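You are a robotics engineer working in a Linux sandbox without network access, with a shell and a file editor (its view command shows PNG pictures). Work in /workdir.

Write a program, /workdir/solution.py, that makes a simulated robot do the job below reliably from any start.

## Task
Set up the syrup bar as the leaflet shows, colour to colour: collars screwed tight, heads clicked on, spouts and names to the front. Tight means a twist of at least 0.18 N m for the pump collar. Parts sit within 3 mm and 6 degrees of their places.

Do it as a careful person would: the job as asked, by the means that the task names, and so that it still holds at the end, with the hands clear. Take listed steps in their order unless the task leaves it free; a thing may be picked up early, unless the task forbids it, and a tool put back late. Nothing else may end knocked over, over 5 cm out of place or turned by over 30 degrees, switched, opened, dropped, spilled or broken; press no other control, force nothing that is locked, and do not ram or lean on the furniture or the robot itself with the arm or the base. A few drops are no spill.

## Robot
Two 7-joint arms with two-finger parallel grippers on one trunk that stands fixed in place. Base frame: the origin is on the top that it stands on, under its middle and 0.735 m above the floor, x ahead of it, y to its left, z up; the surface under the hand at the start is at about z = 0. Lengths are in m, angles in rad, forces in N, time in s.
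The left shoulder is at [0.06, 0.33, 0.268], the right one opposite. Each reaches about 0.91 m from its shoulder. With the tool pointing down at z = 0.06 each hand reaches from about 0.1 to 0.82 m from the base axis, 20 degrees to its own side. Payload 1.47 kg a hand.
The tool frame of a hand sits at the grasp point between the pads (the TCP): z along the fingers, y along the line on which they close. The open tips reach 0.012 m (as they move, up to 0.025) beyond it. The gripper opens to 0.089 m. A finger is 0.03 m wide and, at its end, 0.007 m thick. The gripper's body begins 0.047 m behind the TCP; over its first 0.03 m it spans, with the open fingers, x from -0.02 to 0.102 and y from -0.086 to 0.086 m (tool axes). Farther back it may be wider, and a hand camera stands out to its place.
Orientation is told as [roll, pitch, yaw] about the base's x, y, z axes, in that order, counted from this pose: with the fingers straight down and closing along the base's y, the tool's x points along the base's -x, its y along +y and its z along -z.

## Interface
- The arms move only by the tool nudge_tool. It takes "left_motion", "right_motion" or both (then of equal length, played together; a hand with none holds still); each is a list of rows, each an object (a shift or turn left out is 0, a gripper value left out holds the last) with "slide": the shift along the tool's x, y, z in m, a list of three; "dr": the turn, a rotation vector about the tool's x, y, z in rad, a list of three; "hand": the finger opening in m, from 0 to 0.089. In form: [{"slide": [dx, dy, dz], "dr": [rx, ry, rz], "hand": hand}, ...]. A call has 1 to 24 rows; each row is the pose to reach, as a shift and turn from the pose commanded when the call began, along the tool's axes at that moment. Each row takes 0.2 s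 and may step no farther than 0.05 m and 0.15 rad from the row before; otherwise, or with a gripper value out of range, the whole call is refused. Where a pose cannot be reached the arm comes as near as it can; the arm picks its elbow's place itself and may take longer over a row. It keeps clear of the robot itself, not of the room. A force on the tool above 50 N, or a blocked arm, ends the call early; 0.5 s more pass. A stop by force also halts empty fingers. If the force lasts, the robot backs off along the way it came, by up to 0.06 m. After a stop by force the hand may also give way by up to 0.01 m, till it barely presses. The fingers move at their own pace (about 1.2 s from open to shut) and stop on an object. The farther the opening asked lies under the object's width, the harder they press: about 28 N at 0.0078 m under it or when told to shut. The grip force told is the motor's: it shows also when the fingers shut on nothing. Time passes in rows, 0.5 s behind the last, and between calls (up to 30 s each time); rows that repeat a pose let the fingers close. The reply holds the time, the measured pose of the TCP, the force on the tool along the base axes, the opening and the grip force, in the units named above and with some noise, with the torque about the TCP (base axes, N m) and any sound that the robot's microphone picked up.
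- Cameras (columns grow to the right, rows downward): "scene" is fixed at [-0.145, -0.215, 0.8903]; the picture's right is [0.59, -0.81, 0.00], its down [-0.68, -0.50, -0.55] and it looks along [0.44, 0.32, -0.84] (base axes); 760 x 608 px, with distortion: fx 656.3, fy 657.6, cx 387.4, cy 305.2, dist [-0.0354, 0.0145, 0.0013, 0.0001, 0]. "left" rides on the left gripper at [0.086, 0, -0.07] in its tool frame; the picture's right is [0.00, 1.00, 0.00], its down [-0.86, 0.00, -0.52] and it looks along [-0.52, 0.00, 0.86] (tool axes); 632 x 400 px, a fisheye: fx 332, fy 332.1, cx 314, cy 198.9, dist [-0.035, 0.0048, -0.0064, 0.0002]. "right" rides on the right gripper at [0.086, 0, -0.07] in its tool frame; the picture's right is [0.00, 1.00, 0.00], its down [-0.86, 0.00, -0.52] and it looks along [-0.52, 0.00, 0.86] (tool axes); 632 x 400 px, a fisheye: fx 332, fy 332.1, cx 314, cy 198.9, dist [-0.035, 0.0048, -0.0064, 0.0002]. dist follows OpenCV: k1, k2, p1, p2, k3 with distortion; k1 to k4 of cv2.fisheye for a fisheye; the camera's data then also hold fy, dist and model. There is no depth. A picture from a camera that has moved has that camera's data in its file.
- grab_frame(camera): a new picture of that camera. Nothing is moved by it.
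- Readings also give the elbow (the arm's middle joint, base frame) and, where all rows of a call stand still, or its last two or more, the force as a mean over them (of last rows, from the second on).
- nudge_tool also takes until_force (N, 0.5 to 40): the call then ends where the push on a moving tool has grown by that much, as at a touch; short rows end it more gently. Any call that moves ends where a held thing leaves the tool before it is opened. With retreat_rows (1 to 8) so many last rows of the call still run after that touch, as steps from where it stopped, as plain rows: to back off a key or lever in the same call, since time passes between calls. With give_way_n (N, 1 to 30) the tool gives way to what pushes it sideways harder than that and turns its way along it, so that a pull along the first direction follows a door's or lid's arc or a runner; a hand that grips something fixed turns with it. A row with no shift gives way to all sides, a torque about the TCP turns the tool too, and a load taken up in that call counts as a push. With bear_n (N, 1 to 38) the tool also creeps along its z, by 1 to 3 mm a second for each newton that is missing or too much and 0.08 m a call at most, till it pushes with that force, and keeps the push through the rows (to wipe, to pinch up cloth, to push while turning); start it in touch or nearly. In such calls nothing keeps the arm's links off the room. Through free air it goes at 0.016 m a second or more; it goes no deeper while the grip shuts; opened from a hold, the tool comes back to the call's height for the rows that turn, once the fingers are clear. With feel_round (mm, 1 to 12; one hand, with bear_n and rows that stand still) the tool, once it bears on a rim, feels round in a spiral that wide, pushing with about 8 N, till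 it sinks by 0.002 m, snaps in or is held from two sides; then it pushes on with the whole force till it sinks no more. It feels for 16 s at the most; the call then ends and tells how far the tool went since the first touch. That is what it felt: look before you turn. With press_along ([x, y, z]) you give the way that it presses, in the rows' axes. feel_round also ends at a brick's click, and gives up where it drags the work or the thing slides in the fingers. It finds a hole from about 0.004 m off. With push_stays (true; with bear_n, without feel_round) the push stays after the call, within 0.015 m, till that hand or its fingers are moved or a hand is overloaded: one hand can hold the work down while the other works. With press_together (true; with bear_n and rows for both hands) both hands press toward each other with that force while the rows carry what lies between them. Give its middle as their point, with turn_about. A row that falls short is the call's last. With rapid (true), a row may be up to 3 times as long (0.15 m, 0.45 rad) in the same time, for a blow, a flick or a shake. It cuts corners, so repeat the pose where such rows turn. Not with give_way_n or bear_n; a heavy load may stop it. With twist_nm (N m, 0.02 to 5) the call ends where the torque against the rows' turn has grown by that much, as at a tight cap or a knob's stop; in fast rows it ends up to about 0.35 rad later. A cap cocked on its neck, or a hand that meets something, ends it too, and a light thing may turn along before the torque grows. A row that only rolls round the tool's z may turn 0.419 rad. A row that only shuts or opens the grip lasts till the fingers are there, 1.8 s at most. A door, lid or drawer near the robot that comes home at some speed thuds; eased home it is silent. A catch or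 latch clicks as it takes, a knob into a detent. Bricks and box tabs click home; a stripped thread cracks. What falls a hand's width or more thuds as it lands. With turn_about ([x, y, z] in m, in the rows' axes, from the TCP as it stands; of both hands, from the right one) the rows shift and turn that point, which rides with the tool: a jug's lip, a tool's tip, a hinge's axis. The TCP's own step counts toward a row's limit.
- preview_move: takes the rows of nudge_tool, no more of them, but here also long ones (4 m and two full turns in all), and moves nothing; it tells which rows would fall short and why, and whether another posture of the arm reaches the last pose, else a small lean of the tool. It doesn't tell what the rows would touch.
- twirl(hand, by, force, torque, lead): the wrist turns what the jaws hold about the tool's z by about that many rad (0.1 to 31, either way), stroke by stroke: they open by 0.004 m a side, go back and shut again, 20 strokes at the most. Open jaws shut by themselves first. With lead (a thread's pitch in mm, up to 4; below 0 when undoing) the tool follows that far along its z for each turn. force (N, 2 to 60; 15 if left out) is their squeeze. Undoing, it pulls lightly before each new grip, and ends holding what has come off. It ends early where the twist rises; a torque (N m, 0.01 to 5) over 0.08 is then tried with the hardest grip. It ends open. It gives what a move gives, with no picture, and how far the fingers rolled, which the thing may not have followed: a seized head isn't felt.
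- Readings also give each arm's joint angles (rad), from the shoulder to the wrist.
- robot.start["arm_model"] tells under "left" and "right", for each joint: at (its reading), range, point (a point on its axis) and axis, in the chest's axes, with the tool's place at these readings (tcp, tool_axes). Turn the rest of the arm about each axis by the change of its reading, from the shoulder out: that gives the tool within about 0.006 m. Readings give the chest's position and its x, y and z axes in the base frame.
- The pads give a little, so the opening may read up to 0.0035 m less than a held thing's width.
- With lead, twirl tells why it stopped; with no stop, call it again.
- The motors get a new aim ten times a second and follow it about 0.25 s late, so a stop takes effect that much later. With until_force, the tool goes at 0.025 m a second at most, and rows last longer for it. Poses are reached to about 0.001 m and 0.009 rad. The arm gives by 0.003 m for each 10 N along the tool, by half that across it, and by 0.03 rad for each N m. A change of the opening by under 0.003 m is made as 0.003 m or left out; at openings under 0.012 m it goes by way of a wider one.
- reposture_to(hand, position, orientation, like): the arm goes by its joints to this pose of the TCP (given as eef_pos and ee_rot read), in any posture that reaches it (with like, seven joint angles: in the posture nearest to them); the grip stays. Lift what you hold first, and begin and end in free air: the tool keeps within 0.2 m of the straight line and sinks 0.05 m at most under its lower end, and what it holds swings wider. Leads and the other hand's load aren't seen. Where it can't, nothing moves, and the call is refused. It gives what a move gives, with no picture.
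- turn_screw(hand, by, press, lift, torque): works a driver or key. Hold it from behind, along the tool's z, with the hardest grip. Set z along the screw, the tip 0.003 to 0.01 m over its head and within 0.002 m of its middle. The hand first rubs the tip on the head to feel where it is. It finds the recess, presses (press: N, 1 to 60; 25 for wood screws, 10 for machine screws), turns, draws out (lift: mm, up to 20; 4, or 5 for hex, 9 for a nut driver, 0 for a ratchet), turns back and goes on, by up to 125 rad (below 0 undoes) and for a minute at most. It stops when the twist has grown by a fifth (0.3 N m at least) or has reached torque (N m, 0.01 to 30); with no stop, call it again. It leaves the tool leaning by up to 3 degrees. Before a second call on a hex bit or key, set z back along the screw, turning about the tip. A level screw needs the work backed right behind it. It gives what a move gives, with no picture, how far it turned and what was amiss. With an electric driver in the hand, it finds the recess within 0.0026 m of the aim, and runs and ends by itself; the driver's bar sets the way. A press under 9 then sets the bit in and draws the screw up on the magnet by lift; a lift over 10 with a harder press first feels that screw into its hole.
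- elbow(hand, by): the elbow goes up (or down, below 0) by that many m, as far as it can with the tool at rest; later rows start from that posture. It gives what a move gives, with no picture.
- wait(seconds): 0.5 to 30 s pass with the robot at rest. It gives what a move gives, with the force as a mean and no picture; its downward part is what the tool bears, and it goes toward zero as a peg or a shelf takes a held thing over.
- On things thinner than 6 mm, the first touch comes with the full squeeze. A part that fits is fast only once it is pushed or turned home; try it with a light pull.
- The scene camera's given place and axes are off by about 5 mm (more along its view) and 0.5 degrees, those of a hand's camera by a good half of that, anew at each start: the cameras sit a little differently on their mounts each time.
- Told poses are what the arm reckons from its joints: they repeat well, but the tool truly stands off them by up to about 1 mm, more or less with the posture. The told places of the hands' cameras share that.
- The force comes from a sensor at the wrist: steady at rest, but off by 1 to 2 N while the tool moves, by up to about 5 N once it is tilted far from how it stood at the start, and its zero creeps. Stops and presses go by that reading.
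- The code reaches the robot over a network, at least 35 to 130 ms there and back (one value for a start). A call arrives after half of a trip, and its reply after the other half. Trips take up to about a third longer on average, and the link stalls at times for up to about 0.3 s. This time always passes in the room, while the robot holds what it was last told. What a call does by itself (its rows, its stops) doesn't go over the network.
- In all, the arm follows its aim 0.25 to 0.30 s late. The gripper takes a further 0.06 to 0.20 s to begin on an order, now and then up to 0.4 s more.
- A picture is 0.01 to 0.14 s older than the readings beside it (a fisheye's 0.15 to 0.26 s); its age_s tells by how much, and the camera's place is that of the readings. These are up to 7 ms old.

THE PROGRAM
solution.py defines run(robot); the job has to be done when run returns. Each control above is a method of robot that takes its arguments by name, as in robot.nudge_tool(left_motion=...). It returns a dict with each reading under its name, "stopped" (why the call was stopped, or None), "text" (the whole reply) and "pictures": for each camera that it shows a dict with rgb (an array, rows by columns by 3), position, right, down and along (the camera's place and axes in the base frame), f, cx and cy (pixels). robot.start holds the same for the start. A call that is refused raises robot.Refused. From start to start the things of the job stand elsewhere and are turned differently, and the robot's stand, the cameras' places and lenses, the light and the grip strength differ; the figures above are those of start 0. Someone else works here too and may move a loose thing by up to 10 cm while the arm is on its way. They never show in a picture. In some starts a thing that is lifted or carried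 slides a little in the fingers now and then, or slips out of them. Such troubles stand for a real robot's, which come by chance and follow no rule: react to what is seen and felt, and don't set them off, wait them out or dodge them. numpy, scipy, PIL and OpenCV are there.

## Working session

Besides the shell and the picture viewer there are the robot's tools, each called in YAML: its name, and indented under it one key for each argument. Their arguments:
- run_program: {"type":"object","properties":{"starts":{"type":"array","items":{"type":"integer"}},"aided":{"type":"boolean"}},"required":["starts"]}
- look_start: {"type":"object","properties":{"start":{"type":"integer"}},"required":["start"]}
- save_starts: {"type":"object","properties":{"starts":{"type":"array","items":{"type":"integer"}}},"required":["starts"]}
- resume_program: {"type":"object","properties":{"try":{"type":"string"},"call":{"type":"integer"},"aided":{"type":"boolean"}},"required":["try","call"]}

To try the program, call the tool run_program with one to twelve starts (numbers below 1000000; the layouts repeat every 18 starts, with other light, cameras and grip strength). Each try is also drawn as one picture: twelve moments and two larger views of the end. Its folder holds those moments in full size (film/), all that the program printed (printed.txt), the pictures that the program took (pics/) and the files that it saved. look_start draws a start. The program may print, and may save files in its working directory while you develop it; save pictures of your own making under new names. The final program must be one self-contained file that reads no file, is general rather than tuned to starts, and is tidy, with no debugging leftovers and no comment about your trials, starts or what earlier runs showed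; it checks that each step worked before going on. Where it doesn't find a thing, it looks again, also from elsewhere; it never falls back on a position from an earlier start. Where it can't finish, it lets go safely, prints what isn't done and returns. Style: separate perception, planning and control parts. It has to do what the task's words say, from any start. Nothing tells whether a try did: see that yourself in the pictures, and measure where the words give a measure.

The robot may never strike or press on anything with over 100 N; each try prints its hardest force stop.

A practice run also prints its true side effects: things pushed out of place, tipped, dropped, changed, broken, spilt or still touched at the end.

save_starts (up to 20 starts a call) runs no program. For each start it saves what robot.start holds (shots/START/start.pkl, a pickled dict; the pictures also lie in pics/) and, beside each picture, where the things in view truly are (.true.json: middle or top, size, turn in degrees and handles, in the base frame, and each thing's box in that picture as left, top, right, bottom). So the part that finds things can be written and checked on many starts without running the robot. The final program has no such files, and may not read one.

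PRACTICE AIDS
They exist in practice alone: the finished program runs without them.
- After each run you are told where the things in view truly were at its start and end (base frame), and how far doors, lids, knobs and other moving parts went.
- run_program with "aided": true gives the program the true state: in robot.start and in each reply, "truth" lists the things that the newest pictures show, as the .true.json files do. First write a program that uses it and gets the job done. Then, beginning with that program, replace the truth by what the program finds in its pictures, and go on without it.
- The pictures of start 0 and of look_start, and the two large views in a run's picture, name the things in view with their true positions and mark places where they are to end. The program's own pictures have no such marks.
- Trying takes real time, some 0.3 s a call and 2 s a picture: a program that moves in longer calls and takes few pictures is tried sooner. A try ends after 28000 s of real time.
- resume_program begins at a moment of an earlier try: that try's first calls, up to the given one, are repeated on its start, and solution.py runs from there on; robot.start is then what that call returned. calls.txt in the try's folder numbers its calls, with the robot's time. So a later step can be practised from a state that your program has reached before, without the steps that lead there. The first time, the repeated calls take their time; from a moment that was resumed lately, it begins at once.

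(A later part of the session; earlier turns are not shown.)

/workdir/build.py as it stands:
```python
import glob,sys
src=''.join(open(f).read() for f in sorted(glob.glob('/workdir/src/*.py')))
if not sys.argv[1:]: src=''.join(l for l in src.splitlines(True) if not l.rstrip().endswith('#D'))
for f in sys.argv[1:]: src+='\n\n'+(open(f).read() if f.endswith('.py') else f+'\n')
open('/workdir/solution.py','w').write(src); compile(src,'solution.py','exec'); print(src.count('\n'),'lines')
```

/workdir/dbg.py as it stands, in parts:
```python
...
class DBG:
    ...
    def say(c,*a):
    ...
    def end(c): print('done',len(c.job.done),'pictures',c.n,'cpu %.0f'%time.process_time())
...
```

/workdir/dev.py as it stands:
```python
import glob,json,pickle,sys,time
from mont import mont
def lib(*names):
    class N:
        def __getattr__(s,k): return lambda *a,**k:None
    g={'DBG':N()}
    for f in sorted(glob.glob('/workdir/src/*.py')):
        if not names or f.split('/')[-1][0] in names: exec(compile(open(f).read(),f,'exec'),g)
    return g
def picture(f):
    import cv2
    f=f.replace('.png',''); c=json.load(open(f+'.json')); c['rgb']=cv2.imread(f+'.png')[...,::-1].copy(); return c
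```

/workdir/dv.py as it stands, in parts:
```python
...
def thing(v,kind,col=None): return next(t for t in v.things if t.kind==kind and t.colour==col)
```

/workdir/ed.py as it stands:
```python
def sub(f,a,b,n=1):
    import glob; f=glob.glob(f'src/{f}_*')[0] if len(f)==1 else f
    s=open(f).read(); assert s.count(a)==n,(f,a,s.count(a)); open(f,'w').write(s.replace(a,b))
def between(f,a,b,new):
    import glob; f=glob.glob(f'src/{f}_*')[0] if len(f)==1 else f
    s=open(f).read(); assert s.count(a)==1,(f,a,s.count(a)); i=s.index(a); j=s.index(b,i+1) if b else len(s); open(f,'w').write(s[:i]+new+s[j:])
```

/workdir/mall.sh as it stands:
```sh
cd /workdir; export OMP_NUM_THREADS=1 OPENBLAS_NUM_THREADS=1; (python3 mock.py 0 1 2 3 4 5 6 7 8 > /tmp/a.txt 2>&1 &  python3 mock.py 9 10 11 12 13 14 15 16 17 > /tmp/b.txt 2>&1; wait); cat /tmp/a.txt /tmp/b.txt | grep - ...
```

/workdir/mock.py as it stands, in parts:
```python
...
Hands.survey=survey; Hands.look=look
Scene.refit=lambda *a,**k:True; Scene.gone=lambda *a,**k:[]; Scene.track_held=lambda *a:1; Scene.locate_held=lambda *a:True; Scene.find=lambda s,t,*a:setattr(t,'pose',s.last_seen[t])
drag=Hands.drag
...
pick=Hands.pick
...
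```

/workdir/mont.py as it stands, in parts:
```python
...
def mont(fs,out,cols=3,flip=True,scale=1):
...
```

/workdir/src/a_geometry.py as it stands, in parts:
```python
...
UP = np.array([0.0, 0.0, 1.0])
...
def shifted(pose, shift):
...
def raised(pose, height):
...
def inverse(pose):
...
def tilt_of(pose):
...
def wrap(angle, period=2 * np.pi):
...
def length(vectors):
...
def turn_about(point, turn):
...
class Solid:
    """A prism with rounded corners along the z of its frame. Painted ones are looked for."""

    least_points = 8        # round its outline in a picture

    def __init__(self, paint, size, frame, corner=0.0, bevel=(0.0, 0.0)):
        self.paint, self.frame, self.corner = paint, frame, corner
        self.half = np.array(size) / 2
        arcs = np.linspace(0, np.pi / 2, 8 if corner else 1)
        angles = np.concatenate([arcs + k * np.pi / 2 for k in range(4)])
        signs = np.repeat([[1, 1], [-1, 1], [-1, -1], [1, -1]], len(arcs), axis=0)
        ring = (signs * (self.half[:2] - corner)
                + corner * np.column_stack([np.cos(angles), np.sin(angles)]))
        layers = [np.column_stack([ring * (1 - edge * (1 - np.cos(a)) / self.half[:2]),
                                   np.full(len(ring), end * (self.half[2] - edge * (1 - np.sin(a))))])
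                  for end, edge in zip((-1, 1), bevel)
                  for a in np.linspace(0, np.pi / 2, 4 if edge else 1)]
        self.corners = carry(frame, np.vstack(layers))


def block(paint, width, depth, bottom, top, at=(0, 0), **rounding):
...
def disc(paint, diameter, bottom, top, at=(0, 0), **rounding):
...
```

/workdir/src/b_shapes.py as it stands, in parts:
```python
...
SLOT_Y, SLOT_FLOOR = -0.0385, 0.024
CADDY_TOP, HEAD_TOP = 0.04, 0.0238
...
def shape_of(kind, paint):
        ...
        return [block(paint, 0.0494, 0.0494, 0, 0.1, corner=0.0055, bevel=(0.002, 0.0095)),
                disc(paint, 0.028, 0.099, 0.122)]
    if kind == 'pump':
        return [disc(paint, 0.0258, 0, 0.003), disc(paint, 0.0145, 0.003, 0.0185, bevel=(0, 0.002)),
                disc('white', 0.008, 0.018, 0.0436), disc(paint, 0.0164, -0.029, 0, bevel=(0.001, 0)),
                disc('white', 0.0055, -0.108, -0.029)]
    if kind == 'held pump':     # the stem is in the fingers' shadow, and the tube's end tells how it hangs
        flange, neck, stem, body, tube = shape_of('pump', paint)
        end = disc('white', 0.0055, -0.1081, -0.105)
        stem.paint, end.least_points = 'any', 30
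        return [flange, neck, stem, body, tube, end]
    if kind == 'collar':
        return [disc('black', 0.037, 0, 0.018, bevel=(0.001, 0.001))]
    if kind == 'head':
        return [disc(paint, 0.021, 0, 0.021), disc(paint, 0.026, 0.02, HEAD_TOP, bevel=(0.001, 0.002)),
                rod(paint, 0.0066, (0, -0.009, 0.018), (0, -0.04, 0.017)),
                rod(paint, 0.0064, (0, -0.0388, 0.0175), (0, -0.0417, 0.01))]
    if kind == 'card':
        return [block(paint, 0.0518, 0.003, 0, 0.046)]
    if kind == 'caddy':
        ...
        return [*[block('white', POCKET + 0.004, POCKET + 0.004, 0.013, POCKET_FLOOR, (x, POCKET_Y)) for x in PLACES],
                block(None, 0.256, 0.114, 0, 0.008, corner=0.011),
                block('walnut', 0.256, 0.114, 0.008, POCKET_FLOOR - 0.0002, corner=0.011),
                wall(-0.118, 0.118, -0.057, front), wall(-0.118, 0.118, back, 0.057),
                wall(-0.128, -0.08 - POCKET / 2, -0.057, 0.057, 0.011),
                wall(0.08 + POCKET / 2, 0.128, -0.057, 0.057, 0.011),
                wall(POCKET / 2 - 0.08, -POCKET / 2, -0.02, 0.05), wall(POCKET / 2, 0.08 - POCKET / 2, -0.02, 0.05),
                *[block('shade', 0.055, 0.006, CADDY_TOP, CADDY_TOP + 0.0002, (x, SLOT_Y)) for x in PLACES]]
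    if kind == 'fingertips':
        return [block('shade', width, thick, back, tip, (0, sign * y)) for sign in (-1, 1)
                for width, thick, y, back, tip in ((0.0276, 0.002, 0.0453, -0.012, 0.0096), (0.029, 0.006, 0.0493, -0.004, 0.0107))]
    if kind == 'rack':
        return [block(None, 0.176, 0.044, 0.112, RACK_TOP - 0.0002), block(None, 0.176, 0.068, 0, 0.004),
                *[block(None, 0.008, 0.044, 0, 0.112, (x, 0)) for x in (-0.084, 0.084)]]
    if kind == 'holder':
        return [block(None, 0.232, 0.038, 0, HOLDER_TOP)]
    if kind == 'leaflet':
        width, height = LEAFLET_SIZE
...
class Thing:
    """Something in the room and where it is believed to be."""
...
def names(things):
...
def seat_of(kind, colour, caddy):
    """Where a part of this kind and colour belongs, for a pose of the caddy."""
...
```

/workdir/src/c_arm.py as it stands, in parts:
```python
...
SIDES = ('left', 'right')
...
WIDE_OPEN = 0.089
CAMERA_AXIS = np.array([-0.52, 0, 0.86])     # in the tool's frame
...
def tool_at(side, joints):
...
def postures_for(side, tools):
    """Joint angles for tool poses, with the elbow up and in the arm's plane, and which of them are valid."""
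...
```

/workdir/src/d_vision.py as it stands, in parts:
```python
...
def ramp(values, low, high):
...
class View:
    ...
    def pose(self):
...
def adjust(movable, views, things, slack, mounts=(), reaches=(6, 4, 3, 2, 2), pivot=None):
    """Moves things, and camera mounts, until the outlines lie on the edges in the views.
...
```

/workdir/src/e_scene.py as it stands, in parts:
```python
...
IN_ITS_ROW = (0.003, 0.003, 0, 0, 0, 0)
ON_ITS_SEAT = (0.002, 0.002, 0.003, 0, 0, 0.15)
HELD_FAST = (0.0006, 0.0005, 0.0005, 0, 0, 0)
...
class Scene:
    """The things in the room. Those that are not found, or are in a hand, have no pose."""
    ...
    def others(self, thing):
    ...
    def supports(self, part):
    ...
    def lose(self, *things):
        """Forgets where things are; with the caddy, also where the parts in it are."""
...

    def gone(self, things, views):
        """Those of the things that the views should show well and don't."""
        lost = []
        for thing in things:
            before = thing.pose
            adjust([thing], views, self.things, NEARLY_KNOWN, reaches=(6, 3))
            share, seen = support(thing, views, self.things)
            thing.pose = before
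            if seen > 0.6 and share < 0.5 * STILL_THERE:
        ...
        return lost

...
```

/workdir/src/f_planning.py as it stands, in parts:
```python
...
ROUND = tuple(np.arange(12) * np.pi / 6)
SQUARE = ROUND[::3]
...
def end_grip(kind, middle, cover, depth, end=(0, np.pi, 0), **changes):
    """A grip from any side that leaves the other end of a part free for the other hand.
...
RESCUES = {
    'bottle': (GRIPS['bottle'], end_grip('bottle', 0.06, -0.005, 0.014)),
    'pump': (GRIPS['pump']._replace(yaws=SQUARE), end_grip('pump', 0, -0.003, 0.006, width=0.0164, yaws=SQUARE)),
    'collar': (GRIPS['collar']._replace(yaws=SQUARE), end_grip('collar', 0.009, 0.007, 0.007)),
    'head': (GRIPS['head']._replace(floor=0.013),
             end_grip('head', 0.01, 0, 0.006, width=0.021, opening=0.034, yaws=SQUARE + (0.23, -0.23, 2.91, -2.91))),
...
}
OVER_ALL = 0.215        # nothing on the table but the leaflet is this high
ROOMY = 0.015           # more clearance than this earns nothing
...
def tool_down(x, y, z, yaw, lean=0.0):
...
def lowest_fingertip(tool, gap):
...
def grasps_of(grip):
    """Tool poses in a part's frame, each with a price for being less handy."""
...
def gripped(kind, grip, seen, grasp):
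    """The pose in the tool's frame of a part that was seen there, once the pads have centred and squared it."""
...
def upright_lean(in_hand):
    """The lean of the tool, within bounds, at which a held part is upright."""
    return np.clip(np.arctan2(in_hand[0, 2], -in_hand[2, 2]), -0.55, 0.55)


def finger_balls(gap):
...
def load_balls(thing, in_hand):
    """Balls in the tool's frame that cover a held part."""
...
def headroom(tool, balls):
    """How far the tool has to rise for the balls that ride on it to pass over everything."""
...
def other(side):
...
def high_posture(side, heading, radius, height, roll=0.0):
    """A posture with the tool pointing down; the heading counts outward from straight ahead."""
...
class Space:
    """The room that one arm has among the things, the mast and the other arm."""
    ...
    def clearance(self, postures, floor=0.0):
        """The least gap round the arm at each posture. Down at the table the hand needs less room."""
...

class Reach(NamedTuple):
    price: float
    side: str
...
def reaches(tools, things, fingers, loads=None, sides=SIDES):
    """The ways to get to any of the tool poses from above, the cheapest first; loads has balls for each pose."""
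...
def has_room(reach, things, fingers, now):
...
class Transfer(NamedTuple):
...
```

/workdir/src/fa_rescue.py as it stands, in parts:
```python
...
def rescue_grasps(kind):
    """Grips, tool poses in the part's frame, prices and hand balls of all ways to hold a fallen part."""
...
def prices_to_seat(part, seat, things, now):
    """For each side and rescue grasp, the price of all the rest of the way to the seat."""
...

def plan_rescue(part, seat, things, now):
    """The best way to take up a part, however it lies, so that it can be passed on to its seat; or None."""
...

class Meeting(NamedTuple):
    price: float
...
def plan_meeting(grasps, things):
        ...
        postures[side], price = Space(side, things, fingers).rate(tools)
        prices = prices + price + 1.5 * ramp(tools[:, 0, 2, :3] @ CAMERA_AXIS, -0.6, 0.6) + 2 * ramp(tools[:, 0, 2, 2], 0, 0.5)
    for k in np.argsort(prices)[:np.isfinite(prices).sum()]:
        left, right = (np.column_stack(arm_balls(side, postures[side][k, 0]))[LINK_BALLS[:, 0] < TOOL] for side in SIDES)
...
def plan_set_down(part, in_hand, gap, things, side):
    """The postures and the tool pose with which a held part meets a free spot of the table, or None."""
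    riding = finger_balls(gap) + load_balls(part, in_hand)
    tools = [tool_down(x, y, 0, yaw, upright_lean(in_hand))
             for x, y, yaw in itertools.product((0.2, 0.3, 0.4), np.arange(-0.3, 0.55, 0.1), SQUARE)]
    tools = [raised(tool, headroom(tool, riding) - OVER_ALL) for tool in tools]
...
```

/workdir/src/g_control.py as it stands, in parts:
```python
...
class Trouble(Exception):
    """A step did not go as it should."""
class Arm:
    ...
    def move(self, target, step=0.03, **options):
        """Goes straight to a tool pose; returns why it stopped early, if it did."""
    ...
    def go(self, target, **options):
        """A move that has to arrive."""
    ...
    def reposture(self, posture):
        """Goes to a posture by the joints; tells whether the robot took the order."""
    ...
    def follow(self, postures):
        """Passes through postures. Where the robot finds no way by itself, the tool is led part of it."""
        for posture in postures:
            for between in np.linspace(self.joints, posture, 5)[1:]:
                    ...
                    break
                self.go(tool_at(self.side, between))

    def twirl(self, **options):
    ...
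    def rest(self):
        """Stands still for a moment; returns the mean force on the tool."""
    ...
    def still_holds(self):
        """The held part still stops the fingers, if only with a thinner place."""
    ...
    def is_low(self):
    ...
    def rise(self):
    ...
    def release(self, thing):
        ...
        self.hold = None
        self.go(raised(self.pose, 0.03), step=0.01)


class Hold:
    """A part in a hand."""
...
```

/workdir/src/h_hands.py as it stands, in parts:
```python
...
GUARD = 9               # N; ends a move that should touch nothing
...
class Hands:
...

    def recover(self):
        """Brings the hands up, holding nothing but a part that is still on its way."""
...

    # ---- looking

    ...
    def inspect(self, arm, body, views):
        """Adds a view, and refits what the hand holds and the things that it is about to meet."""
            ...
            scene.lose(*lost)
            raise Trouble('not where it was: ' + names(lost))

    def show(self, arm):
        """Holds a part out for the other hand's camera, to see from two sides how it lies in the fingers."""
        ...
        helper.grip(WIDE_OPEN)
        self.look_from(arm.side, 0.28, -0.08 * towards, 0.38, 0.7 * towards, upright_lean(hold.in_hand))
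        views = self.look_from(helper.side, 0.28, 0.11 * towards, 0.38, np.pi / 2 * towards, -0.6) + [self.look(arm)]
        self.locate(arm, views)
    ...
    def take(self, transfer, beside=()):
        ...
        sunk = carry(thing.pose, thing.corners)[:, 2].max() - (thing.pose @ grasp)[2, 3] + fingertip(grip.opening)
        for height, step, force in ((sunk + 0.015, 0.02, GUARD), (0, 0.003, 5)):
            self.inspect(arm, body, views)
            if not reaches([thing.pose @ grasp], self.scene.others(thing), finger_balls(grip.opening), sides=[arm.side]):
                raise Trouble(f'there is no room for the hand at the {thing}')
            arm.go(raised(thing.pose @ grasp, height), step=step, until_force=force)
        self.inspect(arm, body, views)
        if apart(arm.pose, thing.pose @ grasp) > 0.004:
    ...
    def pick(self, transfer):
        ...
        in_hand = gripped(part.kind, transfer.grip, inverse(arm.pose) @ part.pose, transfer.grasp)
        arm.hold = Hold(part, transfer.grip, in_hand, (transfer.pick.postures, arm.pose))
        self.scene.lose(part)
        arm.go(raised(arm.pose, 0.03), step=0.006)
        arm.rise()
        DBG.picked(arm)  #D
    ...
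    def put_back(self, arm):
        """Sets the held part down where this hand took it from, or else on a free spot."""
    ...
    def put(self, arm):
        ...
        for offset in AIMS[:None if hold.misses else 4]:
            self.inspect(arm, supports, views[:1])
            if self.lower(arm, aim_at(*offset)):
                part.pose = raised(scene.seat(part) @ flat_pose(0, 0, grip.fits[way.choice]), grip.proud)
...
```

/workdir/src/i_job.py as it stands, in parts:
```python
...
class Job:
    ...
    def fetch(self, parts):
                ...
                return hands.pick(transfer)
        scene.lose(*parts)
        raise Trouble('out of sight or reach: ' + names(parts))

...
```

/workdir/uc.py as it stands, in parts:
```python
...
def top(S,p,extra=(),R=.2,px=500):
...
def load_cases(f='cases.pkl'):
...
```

```bash
cd /workdir && cp -r src src_028pre && cat > x.py <<'EOF'
from ed import *
F='src/fa_rescue.py'
# 1 slot
sub('b',"""    if kind == 'fingertips':
""","""    if kind == 'slot':          # its mouth, from the seat of its card; the short ends count as much as the sides
        rim = CADDY_TOP - SLOT_FLOOR
        ends = [block('shade', 0.0002, 0.005, rim, rim + 0.0002, (x, 0), least_points=60) for x in (-0.0281, 0.0281)]
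        return [block('shade', 0.0564, 0.006, rim, rim + 0.0002), *ends]
    if kind == 'fingertips':
""")
sub('b',"""        end = disc('white', 0.0055, -0.1081, -0.105)
        stem.paint, end.least_points = 'any', 30
        return [flange, neck, stem, body, tube, end]
""","""        stem.paint = 'any'
        return [flange, neck, stem, body, tube, disc('white', 0.0055, -0.1081, -0.105, least_points=30)]
""")
sub('a',"""    least_points = 8        # round its outline in a picture

    def __init__(self, paint, size, frame, corner=0.0, bevel=(0.0, 0.0)):
        self.paint, self.frame, self.corner = paint, frame, corner
""","""    def __init__(self, paint, size, frame, corner=0.0, bevel=(0.0, 0.0), least_points=8):
        self.paint, self.frame, self.corner = paint, frame, corner
        self.least_points = least_points        # round its outline in a picture
""")
sub('e',"""    def gone(self, things, views):
""","""    def fit_slot(self, card, view):
        \"\"\"Refines the caddy's pose by the slot of this card alone.\"\"\"
        seat = self.seat(card)
        slot = Thing('slot', pose=seat)
        adjust([slot], [view], [], IN_THE_CADDY, reaches=(8, 6, 4, 3, 2), pivot=seat)
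        DBG.say('   slot', ((inverse(seat) @ slot.pose)[:2, 3] * 1000).round(1))  #D
        self.caddy.pose = slot.pose @ inverse(seat) @ self.caddy.pose

    def gone(self, things, views):
""")
sub('e',"ON_ITS_SEAT =","IN_THE_CADDY = (0.003, 0.003, 0, 0, 0, 0.02)\nON_ITS_SEAT =")
sub('h',"""            raise Trouble('not where it was: ' + names(lost))
""","""            raise Trouble('not where it was: ' + names(lost))
        return view
""")
sub('h',"""            self.inspect(arm, supports, views[:1])
""","""            view = self.inspect(arm, supports, views[:1])
            if part.kind == 'card':
                scene.fit_slot(part, view)
""")
between('h',"AIMS = ","GUARD = ","""AIMS = np.array([(0, 0, 0), (0, 0, 0), (0.9, 0, 0), (-0.9, 0, 0), (0, 1.1, 0), (0, -1.1, 0), (0, 0, 1.5), (0, 0, -1.5),
                 (1.8, 0, 0), (-1.8, 0, 0), (0, 2, -0.8), (0, -2, 0.8)]) * [0.001, 0.001, np.pi / 180]
""")
# 3
sub('g',"""        self.go(raised(self.pose, 0.03), step=0.01)
""","""        self.move(raised(self.pose, 0.03), step=0.01)
""")
sub('h',"""        for height, step, force in ((sunk + 0.015, 0.02, GUARD), (0, 0.003, 5)):
""","""        for move, height, step, force in ((arm.go, sunk + 0.015, 0.02, GUARD), (arm.move, 0, 0.003, 5)):
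""")
sub('h',"""            arm.go(raised(thing.pose @ grasp, height), step=step, until_force=force)
""","""            move(raised(thing.pose @ grasp, height), step=step, until_force=force)
""")
# 4
sub('g',"""        \"\"\"Passes through postures. Where the robot finds no way by itself, the tool is led part of it.\"\"\"
""","""        \"\"\"Passes through postures. Where the robot finds no way by itself, it is led by shorter steps.\"\"\"
""")
sub('g',"""                self.go(tool_at(self.side, between))
""","""                if not self.reposture(between):
                    self.go(tool_at(self.side, between))
""")
sub(F,"""        prices = prices + price + 1.5 * ramp(tools[:, 0, 2, :3] @ CAMERA_AXIS, -0.6, 0.6) + 2 * ramp(tools[:, 0, 2, 2], 0, 0.5)
""","""        looks_up = 1.5 * ramp(tools[:, 0, 2, :3] @ CAMERA_AXIS, -0.6, 0.6) + 2 * ramp(tools[:, 0, 2, 2], 0, 0.5)
        wrist_flipped = postures[side][..., 5].min(1) < 0.3
        prices = prices + price + looks_up + 3 * wrist_flipped
""")
# 2
sub('f',"""class Reach(NamedTuple):
""","""def plan_sidestep(side, tool, things, riding, idle, distances):
    \"\"\"The tool pose, at one of these distances from the given one, from which the way up is clearest.\"\"\"
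    shifts = np.unique([(distance * np.cos(a), distance * np.sin(a), 0) for distance in distances for a in ROUND], axis=0)
    stages = [(share, 0) for share in (0.4, 0.7)] + [(1, up) for up in np.linspace(0, headroom(tool, riding), 16)]
    postures, valid = postures_for(side, [shifted(tool, share * shift + up * UP) for shift in shifts for share, up in stages])
    room = np.where(valid, Space(side, things, riding, idle).clearance(postures), -1).reshape(len(shifts), -1).min(1)
    return shifted(tool, shifts[np.argmax(np.minimum(room, ROOMY) - 0.05 * length(shifts))])


class Reach(NamedTuple):
""")
between('h',"    def recover(self):","    # ---- looking","""    def sidestep(self, arm, distances):
        tool = plan_sidestep(arm.side, arm.pose, self.scene.things, arm.riding(), self.now()[other(arm.side)], distances)
        DBG.say('sidestep', ((tool - arm.pose)[:3, 3] * 1000).round())  #D
        arm.move(tool, step=0.006, until_force=GUARD)

    def recover(self):
        \"\"\"Brings the hands up, holding nothing but a part that is still on its way.\"\"\"
        if self.errand:
            self.scene.snags.append(Thing('snag', *self.errand))
        for arm in self.arms.values():
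            arm.rest()
            if arm.hold and arm.hold.part.pose is not None:
                arm.hold = None
            elif arm.hold and not arm.still_holds():
                self.scene.upset.add(arm.hold.part)
                arm.hold = None
            if not arm.hold and arm.is_low():
                arm.grip(min(arm.gap + 0.015, WIDE_OPEN))
        for _, arm in itertools.product(range(3), self.arms.values()):
            try:
                arm.rise()
            except Trouble:
                self.sidestep(arm, (0.025, 0.05))

""")
# 5
sub('h',"""        arm.hold = Hold(part, transfer.grip, in_hand, (transfer.pick.postures, arm.pose))
        self.scene.lose(part)
        arm.go(raised(arm.pose, 0.03), step=0.006)
""","""        arm.hold = Hold(part, transfer.grip, in_hand, transfer.put and (transfer.pick.postures, arm.pose))
        self.scene.lose(part)
        arm.go(raised(arm.pose, 0.03), step=0.006)
        if part in self.scene.upset:        # it may lie against or under something
            self.sidestep(arm, (0, 0.03, 0.06, 0.12))
""")
between(F,"def plan_rescue(","class Meeting(","""def cheapest_pick(part, offers, things, now):
    \"\"\"The best of the offers (a grip, a grasp and its price for each side) that a hand can take up, or None.\"\"\"
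    picks = []
    for grip, grasp, prices in offers:
        tool, loads = part.pose @ grasp, [load_balls(part, inverse(grasp))]
        if tool[2, 2] < -0.55 and abs(tool[2, 1]) < 0.3 and lowest_fingertip(tool, grip.width) > -0.0012:
            picks += [Transfer(way.price + prices[way.side] + 5 * abs(tool[2, 1]), part, grip, grasp, way)
                      for way in reaches([tool], things, finger_balls(grip.opening), loads)]
    return next((pick for pick in sorted(picks, key=lambda pick: pick.price) if np.isfinite(pick.price)
                 and has_room(pick.pick, things, finger_balls(pick.grip.opening), now)), None)


def plan_rescue(part, seat, things, now):
    \"\"\"The best way to take up a part, however it lies, so that it can be passed on to its seat; or None.\"\"\"
    things = [each for each in things if each is not part]
    grips, grasps, _, _ = rescue_grasps(part.kind)
    onward = prices_to_seat(part, seat, things, now)
    prices = [{side: onward[side][k] for side in SIDES} for k in range(len(grips))]
    return cheapest_pick(part, zip(grips, grasps, prices), things, now)


def plan_haul(part, things, now):
    \"\"\"Any way, even askew, to lift a hemmed-in part so that it can be laid on a free spot; or None.\"\"\"
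    offers = [(grip, grasp @ turn_about(grip.pad, (roll, 0, 0)), dict.fromkeys(SIDES, 4 * abs(roll)))
              for grip in RESCUES[part.kind] + HAULS.get(part.kind, ()) for grasp, _ in grasps_of(grip)
              for roll in (0, -0.25, 0.25, -0.5, 0.5)]
    return cheapest_pick(part, offers, [each for each in things if each is not part], now)


""")
sub('f',"""OVER_ALL = ""","""# Further grips that only serve to get a part out of a corner: the bottle's neck, the pump's stem and its tube.
HAULS = {
    'bottle': (end_grip('bottle', 0.112, 0.01, 0.008, (0, 0, 0), width=0.028, opening=0.045),),
    'pump': (end_grip('pump', 0.036, 0.012, 0.004, (0, 0, 0), width=0.008, opening=0.022, yaws=SQUARE),
             end_grip('pump', -0.05, 0.015, 0.003, width=0.0055, opening=0.02, yaws=SQUARE)),
}
OVER_ALL = """)
sub(F,"""    tools = [tool_down(x, y, 0, yaw, upright_lean(in_hand))
""","""    tools = [tool_down(x, y, 0, yaw, wrap(upright_lean(in_hand), np.pi / 2))
""")
sub('f',"""    \"\"\"The lean of the tool, within bounds, at which a held part is upright.\"\"\"
    return np.clip(np.arctan2(in_hand[0, 2], -in_hand[2, 2]), -0.55, 0.55)
""","""    \"\"\"The lean of the tool at which a held part is upright.\"\"\"
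    return np.arctan2(in_hand[0, 2], -in_hand[2, 2])
""")
sub('h',"""0.7 * towards, upright_lean(hold.in_hand))
""","""0.7 * towards, np.clip(upright_lean(hold.in_hand), -0.55, 0.55))
""")
sub('i',"""        scene.lose(*parts)
        raise Trouble('out of sight""","""        for part in found:
            transfer = (part in scene.upset or part.kind not in scene.stands) and plan_haul(part, scene.things, hands.now())
            if transfer:
                hands.put_back(hands.pick(transfer))
                raise Trouble(f'the {part} was hemmed in')
        scene.lose(*parts)
        raise Trouble('out of sight""")
sub('mock.py',"Scene.refit=lambda","Scene.fit_slot=lambda *a:None; Scene.refit=lambda")
EOF
python3 x.py && cat dv.py && cat > x.py <<'EOF'
from uc import *
now={h:high_posture(h,.8,.3,.42) for h in SIDES}
for name,S,p in load_cases():
    t0=time.time(); r=plan_rescue(p,S.seat(p) if all(s.pose is not None for s in S.supports(p)) else seat_of(p.kind,p.colour,S.caddy.pose),S.things,now); t1=time.time()
    h=plan_haul(p,S.things,now); t2=time.time(); out=''
    if h:
        tool=raised(p.pose@h.grasp,.03); ih=gripped(p.kind,h.grip,inverse(h.grasp),h.grasp); P=p.pose; p.pose=None
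        riding=finger_balls(h.grip.width)+load_balls(p,ih)
        s=plan_sidestep(h.pick.side,tool,S.things,riding,now[other(h.pick.side)],(0,.03,.06,.12)); t3=time.time()
        d=plan_set_down(p,ih,h.grip.width,S.things,h.pick.side)
        out=f'w {h.grip.width} price {h.price:.1f} {h.pick.side} side {((s-tool)[:3,3]*1000).round()} {t3-t2:.1f}s down {d and (d[1][:3,3]*1000).round()} tilt {d and np.degrees(tilt_of(d[1]@ih)).round()}'
    print(name,bool(r),f'{t1-t0:.1f} {t2-t1:.1f}',out,flush=True)
EOF
python3 x.py
```

```text
from dev import *
import numpy as np, cv2, os
globals().update(lib())
def finger_scene(pic,gap):
    if pic['model']!='fisheye': return []
    v=View(pic,np.eye(4),[]); c=np.sqrt(1-.5155**2)
    cam=pose_of((.086,0,-.07),np.column_stack([[0,1,0],[-c,0,-.5155],[-.5155,0,c]]))
    T=v.told@inverse(cam); return [(s,T) for s in finger_solids(gap)]
def mk(f,mount=None,gap=.089):
    p=picture(f); v=View(p,np.eye(4) if mount is None else mount,finger_scene(p,gap)); v.name=f.split('/')[-1]; v.raw=p['rgb']; return v
def draw(view,things,scale=3,box=None,reach=3,others=(),fingers=False,gamma=.75):
    im=np.clip(255*(view.raw[...,::-1]/255.)**gamma,0,255).astype(np.uint8); im=cv2.resize(im,None,fx=scale,fy=scale,interpolation=cv2.INTER_CUBIC)
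    allp=[]
    for t in things:
        sc=Obstacles(view.robot_solids+[p for o in list(things)+list(others) if o is not t for p in o.placed()])
        o=Outline(t,t.pose,view,sc)
        if not len(o.points): continue
        d,w=o.edges(reach); allp.append(o.pixels)
        for p,n,di,wi in zip(o.pixels,o.normals,d,w):
            a=((p+.5)*scale-.5); cv2.circle(im,tuple((a*8).astype(int)),8,(255,255,0),-1,cv2.LINE_AA,3)
            if wi>.2: b=((p+di*n+.5)*scale-.5); cv2.circle(im,tuple((b*8).astype(int)),8,(255,0,255),-1,cv2.LINE_AA,3)
    if fingers:
        for s,T in view.robot_solids:
            P,_=Outline.trace(carry(T,s.corners),view.pose[:3,3],.005,8); cv2.polylines(im,[((view.project(P)+.5)*scale).astype(np.int32)],True,(0,255,0),1)
    if box:
        c=np.vstack(allp).mean(0)*scale if allp else (0,0); x=int(np.clip(c[0]-box/2,0,im.shape[1]-box)); y=int(np.clip(c[1]-box/2,0,im.shape[0]-box)); im=im[y:y+box,x:x+box]
    im=im[::-1,::-1].copy() if view.fisheye else im.copy()
    cv2.putText(im,getattr(view,'name',''),(4,14),0,.45,(255,255,255),1); return im
def from_truth(t):
    n=t['name']; col=n.split()[0] if n.split()[0] in COLOURS else None
    kind={'bottle':'bottle','pump':'pump','collar':'collar','head':'head','card':'card','caddy':'caddy'}[n.split()[-1]]
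    a=np.radians(t['yaw']); c=np.array(t['centre']); z=t['foot_top_z'][0]+(0.108 if kind=='pump' else 0)
    T=flat_pose(c[0],c[1],a,z)
    if kind=='head': T=T@pose_of((0,.016,0))
    return Thing(kind,col,T)
np.set_printoptions(precision=2,suppress=True,linewidth=200)
def resid(things,views,allt):
    for t in things:
        R=[]
        for v in views:
            o=Outline(t,t.pose,v,scenery_for(t,v,allt))
            if len(o.points)>8:
                d,w=o.edges(2); R.append(np.c_[d,w])
        if R:
            R=np.vstack(R); w=R[:,1]; print(f'  {str(t):14s} n {len(R):5d} clear {w.mean():.2f} mean {np.average(R[:,0],weights=w+1e-9):+.2f} rms {np.sqrt(np.average(R[:,0]**2,weights=w+1e-9)):.2f}',end=' '); print((t.pose[:3,3]-t.p0[:3,3])*1000,round(np.degrees(wrap(yaw_of(t.pose)-yaw_of(t.p0))),1))
def mshow(m): print('mount',m[:3,3]*1000,np.degrees(turn_of(m)))
def racks(T):
    out=[]
    for kind,k2 in (('pump','rack'),('card','holder')):
        P=np.array([t.pose[:2,3] for t in T if t.kind==kind])
        if len(P)<3: continue
        d=np.linalg.svd(P-P.mean(0))[2][0]; out.append(Thing(k2,None,flat_pose(*P.mean(0),np.arctan2(d[1],d[0]))))
    return out
def startviews(s,cams=('scene','left','right')):
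    d=pickle.load(open(f'shots/{s}/start.pkl','rb')); V=[]
    for c in cams:
        v=View(d['pictures'][c],np.eye(4),body_solids({h:d[h+'_joint angles'] for h in SIDES},{h:d[h+'_finger_gap'] for h in SIDES},c)); v.name=f'{s} {c}'; v.raw=d['pictures'][c]['rgb']; V.append(v)
    return V
class A_:
    pass
def logviews(d,mounts=None):
    mounts=mounts or {h:np.eye(4) for h in SIDES}; V=[]
    for i,(c,p,q,g,T) in enumerate(pickle.load(open(d+'/log.pkl','rb'))):
        v=View(p,mounts.get(c,np.eye(4)),body_solids(q,g,c),Thing('fingertips',pose=T[c]) if c in SIDES and g[c]>.088 else None); v.name=f'{i} {c}'; v.raw=p['rgb']; v.cam=c; v.tools=T; v.q=q; v.gaps=g; V.append(v)
    return V,mounts
def runviews(d):
    """views of a debug run: each with .things (believed before the look), .load, .tools"""
    out=[]
    for name in sorted(glob.glob(sorted(glob.glob(f'runs/{d}*'))[0]+'/views*.pkl')):
        f=open(name,'rb')
        while True:
            try: r=pickle.load(f)
            except EOFError: break
            out.append(r)
    return out
def rv(r):
    p=dict(r['pic']); p['rgb']=cv2.imdecode(p['rgb'],1); c=r['cam']
    v=View(p,r['mounts'].get(c,np.eye(4)).copy(),body_solids(r['q'],r['gaps'],c),Thing('fingertips',pose=r['tools'][c]) if c in SIDES and r['gaps'][c]>.088 else None); v.name=f"p{r['n']} {c}"; v.raw=p['rgb']; v.cam=c
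    v.tool=r['tools'].get(c); v.things=[Thing(k,col,P) for k,col,P in r['things']]; v.load=r['load'].get(c); v.r=r
    return v
def thing(v,kind,col=None): return next(t for t in v.things if t.kind==kind and t.colour==col)
027_start1:73:yellow:pump False 1.7 1.6 w 0.0055 price 1.1 left side [0. 0. 0.] 0.3s down [200.   0.  34.] tilt 90.0
027_start1:184:green:collar True 2.8 1.1 w 0.037 price 1.3 left side [  0. 120.   0.] 0.2s down [200. 100.  34.] tilt 90.0
027_start3:143:yellow:head False 1.5 0.5 w 0.021 price 2.0 right side [ 26. -15.   0.] 0.2s down [ 300. -300.   30.] tilt 90.0
027_start6:124:yellow:head False 1.0 0.8 
027_start8:187:red:card False 2.9 0.3 
027_start9:59:green:pump False 1.3 1.8 w 0.008 price 0.3 right side [-104.  -60.    0.] 0.3s down [300. 300.  32.] tilt 90.0
027_start12:59:green:pump False 1.4 1.6 w 0.008 price 0.0 left side [0. 0. 0.] 0.3s down [200. 500.  33.] tilt 90.0
027_start13:109:yellow:collar False 2.1 0.8 
027_start15:60:green:pump False 1.3 1.7 w 0.008 price 2.4 right side [-15. -26.   0.] 0.3s down [ 400. -300.   34.] tilt 90.0
027_start12:227:red:head False 1.8 1.6 w 0.021 price 4.0 left side [0. 0. 0.] 0.3s down [ 300. -100.   27.] tilt 90.0
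026_9 True 2.2 0.9 w 0.037 price 1.2 left side [0. 0. 0.] 0.2s down [400. 500.  39.] tilt 180.0
026_10 False 1.9 0.8 w 0.028 price 2.0 left side [-30.   0.   0.] 0.2s down [ 300. -200.   50.] tilt 90.0
026_10 False 1.1 1.7 w 0.008 price 1.9 left side [-26.  15.   0.] 0.3s down [ 200. -200.   29.] tilt 90.0
026_11 False 1.9 0.9 
026_11 False 2.2 0.8 
026_12 False 1.8 1.0 w 0.028 price 1.4 right side [ 30. -52.   0.] 0.2s down [ 300. -300.   50.] tilt 90.0
026_12 False 1.3 1.2 
026_14 False 1.4 1.4 w 0.008 price 0.9 left side [0. 0. 0.] 0.3s down [200. 500.  33.] tilt 90.0
```

```bash
cd /workdir && cat > x2.py <<'EOF'
from ed import *
F='src/fa_rescue.py'
sub(F,"def cheapest_pick(part, offers, things, now):","def cheapest_pick(part, offers, things, now, askew):")
sub(F,"abs(tool[2, 1]) < 0.3 and","abs(tool[2, 1]) < askew and")
sub(F,"zip(grips, grasps, prices), things, now)","zip(grips, grasps, prices), things, now, 0.3)")
sub(F,"if each is not part], now)\n\n\nclass Meeting","if each is not part], now, 0.6)\n\n\nclass Meeting")
EOF
python3 x2.py; python3 x.py
```

```text
027_start1:73:yellow:pump False 1.7 2.4 w 0.0055 price 1.1 left side [0. 0. 0.] 0.3s down [200.   0.  34.] tilt 90.0
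027_start1:184:green:collar True 3.0 1.3 w 0.037 price 1.3 left side [  0. 120.   0.] 0.2s down [200. 100.  34.] tilt 90.0
027_start3:143:yellow:head False 1.8 0.6 w 0.021 price 2.0 right side [ 26. -15.   0.] 0.3s down [ 300. -300.   30.] tilt 90.0
027_start6:124:yellow:head False 1.1 0.8 
027_start8:187:red:card False 3.1 0.4 
027_start9:59:green:pump False 1.4 2.7 w 0.008 price 0.3 right side [-104.  -60.    0.] 0.3s down [300. 300.  32.] tilt 90.0
027_start12:59:green:pump False 1.4 2.0 w 0.008 price 0.0 left side [0. 0. 0.] 0.3s down [200. 500.  33.] tilt 90.0
027_start13:109:yellow:collar False 2.0 0.8 
027_start15:60:green:pump False 1.2 2.4 w 0.008 price 2.4 right side [-15. -26.   0.] 0.3s down [ 400. -300.   34.] tilt 90.0
027_start12:227:red:head False 1.7 2.6 w 0.021 price 4.0 left side [0. 0. 0.] 0.2s down [ 300. -100.   27.] tilt 90.0
026_9 True 2.2 0.9 w 0.037 price 1.2 left side [0. 0. 0.] 0.2s down [400. 500.  39.] tilt 180.0
026_10 False 2.0 1.1 w 0.028 price 2.0 left side [-30.   0.   0.] 0.2s down [ 300. -200.   50.] tilt 90.0
026_10 False 1.0 2.2 w 0.008 price 1.9 left side [-26.  15.   0.] 0.3s down [ 200. -200.   29.] tilt 90.0
026_11 False 1.9 1.2 w 0.028 price 4.6 left side [-60. 104.   0.] 0.2s down [ 300. -300.   51.] tilt 90.0
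026_11 False 2.2 0.8 
026_12 False 1.8 1.4 w 0.028 price 1.4 right side [ 30. -52.   0.] 0.2s down [ 300. -300.   50.] tilt 90.0
026_12 False 1.4 1.8 
026_14 False 1.5 2.6 w 0.008 price 0.9 left side [0. 0. 0.] 0.3s down [200. 500.  33.] tilt 90.0
```

```bash
cd /workdir && cat > x2.py <<'EOF'
from uc import *
now={h:high_posture(h,.8,.3,.42) for h in SIDES}; ims=[]
for name,S,p in load_cases():
    if plan_haul(p,S.things,now): continue
    ims.append(top(S,p)); things=S.others(p); c=[0]*5
    for grip in RESCUES[p.kind]+HAULS.get(p.kind,()):
      for g,_ in grasps_of(grip):
        for roll in (0,-.25,.25,-.5,.5):
            grasp=g@turn_about(grip.pad,(roll,0,0)); tool=p.pose@grasp
            if tool[2,2]<-.55 and abs(tool[2,1])<.6:
                c[0]+=1; low=lowest_fingertip(tool,grip.width); c[1]+=low>-.0012
                w=reaches([raised(tool,max(-low,0))],things,finger_balls(grip.opening))
                if w: print('   ',name,p,grip.width,roll,round(low*1000,1),round(tool[2,1],2),round(tool[2,2],2),round(w[0].price,1),has_room(w[0],things,finger_balls(grip.opening),now))
    print(name,p,c)
mont(ims,'v/a.png',3,False,.7)
EOF
python3 x2.py | awk '{k=$1$2$3; if(n[k]++<8) print}'
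```

```text
    027_start6:124:yellow:head yellow head 0.0255 -0.5 -14.5 -0.59 -0.7 0.7 True
027_start6:124:yellow:head yellow head [195, np.int64(48), 0, 0, 0]
    027_start8:187:red:card red card 0.052 0.5 -16.1 -0.48 -0.88 0.6 True
    027_start8:187:red:card red card 0.052 0.25 -10.8 -0.24 -0.96 1.8 True
    027_start8:187:red:card red card 0.052 0.5 -18.2 -0.47 -0.87 1.0 True
    027_start8:187:red:card red card 0.052 0.25 -10.8 -0.24 -0.96 1.3 True
    027_start8:187:red:card red card 0.052 0.5 -18.2 -0.47 -0.87 0.3 True
    027_start8:187:red:card red card 0.052 0.25 -12.7 -0.24 -0.92 1.9 True
    027_start8:187:red:card red card 0.052 0.5 -19.9 -0.46 -0.83 1.3 True
    027_start8:187:red:card red card 0.052 0.25 -12.7 -0.24 -0.92 0.1 True
027_start13:109:yellow:collar yellow collar [300, np.int64(60), 0, 0, 0]
026_11 red collar [300, np.int64(60), 0, 0, 0]
    026_12 green pump 0.0164 0 0.2 0.01 -0.93 2.2 True
    026_12 green pump 0.0164 -0.25 -3.1 0.24 -0.9 1.5 True
    026_12 green pump 0.0055 -0.5 -4.8 0.44 -0.8 2.2 True
026_12 green pump [240, np.int64(136), 0, 0, 0]
```

View /workdir/v/a.png

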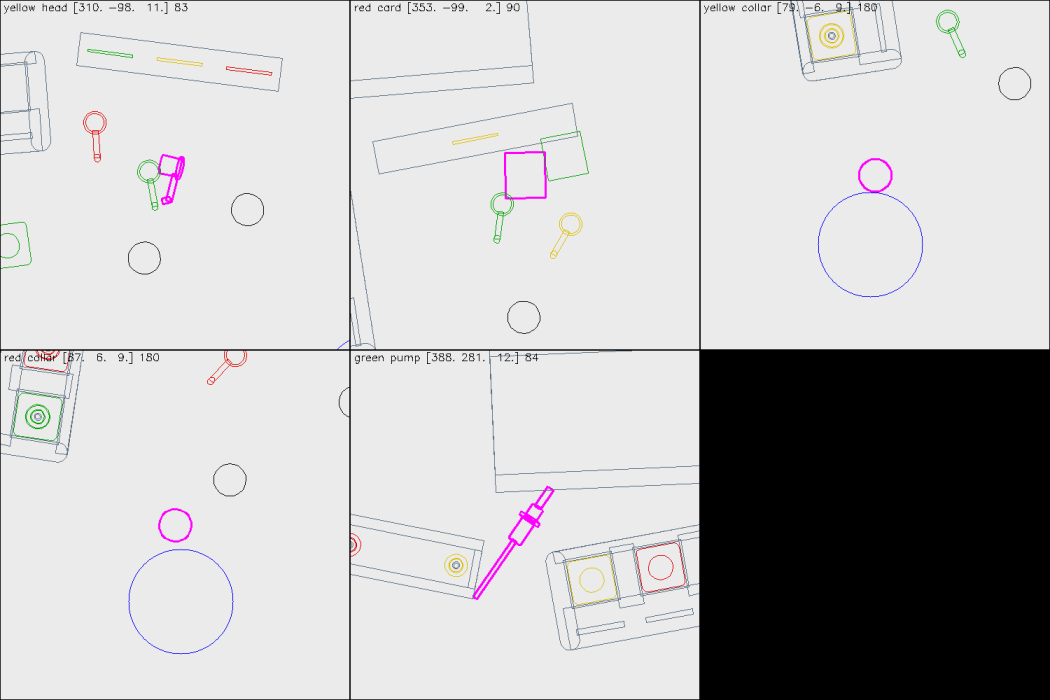

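```bash
cd /workdir && ls mockx.py 2>/dev/null; time bash mall.sh; cat mockx_fall.py
```

```text
      1 0 drag caddy 0.044 0.0
      1 0 done 15 time 865 calls 385 looks 99 cpu 24 [] 
      1 1 done 15 time 886 calls 401 looks 100 cpu 16 [] caR2.2
      2 2 drag rack 0.08 0.0
      1 2 done 15 time 924 calls 409 looks 100 cpu 24 [] 
      1 3 done 15 time 807 calls 363 looks 94 cpu 13 [] boL1.9
      1 4 drag caddy 0.044 -0.0
      1 4 done 15 time 866 calls 392 looks 99 cpu 31 [] 
      1 5 drag caddy 0.0 0.45
      1 5 drag rack 0.04 -0.0
      1 5 drag rack 0.04 0.0
      1 5 done 15 time 979 calls 444 looks 105 cpu 70 [] caL2.4
      1 6 done 15 time 790 calls 356 looks 94 cpu 14 [] 
      1 7 drag caddy 0.044 0.23
      2 7 drag rack 0.08 0.0
      1 7 done 15 time 957 calls 436 looks 108 cpu 52 [] caR3.0
      1 8 done 15 time 864 calls 390 looks 97 cpu 16 [] boL2.0
      1 9 done 15 time 891 calls 392 looks 94 cpu 16 [] 
      1 10 drag rack 0.12 -0.0
      1 10 drag rack 0.12 0.0
      1 10 done 15 time 876 calls 390 looks 100 cpu 21 [] 
      1 11 drag caddy 0.0 0.45
      2 11 drag rack 0.08 0.0
      1 11 done 15 time 931 calls 424 looks 108 cpu 36 [] 
      1 12 done 15 time 858 calls 389 looks 97 cpu 15 [] boR1.6
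      1 13 done 15 time 884 calls 401 looks 100 cpu 15 [] coL1.9
      1 14 drag caddy 0.044 -0.0
      1 14 done 15 time 888 calls 397 looks 99 cpu 24 [] 
      1 15 done 15 time 837 calls 384 looks 100 cpu 14 [] 
      1 16 done 15 time 815 calls 369 looks 94 cpu 13 [] 
      1 17 drag caddy 0.0 0.23
      1 17 done 15 time 870 calls 391 looks 102 cpu 25 [] 
_did=set(); _rng=np.random.default_rng(1); _pick=Hands.pick
def pick3(s,tr):
    arm=_pick(s,tr)
    if (s.robot.n,tr.thing.kind) not in _did:
        _did.add((s.robot.n,tr.thing.kind)); s.robot.gap[arm.side]=tr.grip.squeeze; raise Trouble('dropped '+str(tr.thing))
    return arm
Hands.pick=pick3
def fallen(s,views):
    S=s.scene
    for p in S.missing():
        for _ in range(99):
            f=FALLS[p.kind][_rng.integers({'head':3,'pump':2}.get(p.kind,1))]
            if p.kind=='collar' and _rng.random()<.5: f=(0,180,0)
            if p.kind=='card' and _rng.random()<.5: f=(0,-90,0)
            P=flat_pose(*(S.last_seen[p][:2,3]+_rng.normal(size=2)*.08),_rng.uniform(0,7))@pose_of(turn=Rotation.from_euler('zxy',f,degrees=True).as_matrix()); P=raised(P,-carry(P,p.corners)[:,2].min())
            if obstacles_of(S.things).distance(carry(P,p.corners)).min()>.02: p.pose=P; break
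Hands.search_fallen=fallen
_pass=Hands.pass_on
def pass2(s,g): s.robot.prices.append('>>>9'); return _pass(s,g)
Hands.pass_on=pass2
real	4m22.854s
user	7m20.791s
sys	0m0.641s
```

```bash
cd /workdir && du -sh runs; df -h /workdir | tail -1; python3 build.py dbg.py 'DBG.STOP=20'
```

```text
5.1G	runs
/dev/vda        252G  6.8G   75G   9% /
2384 lines
```

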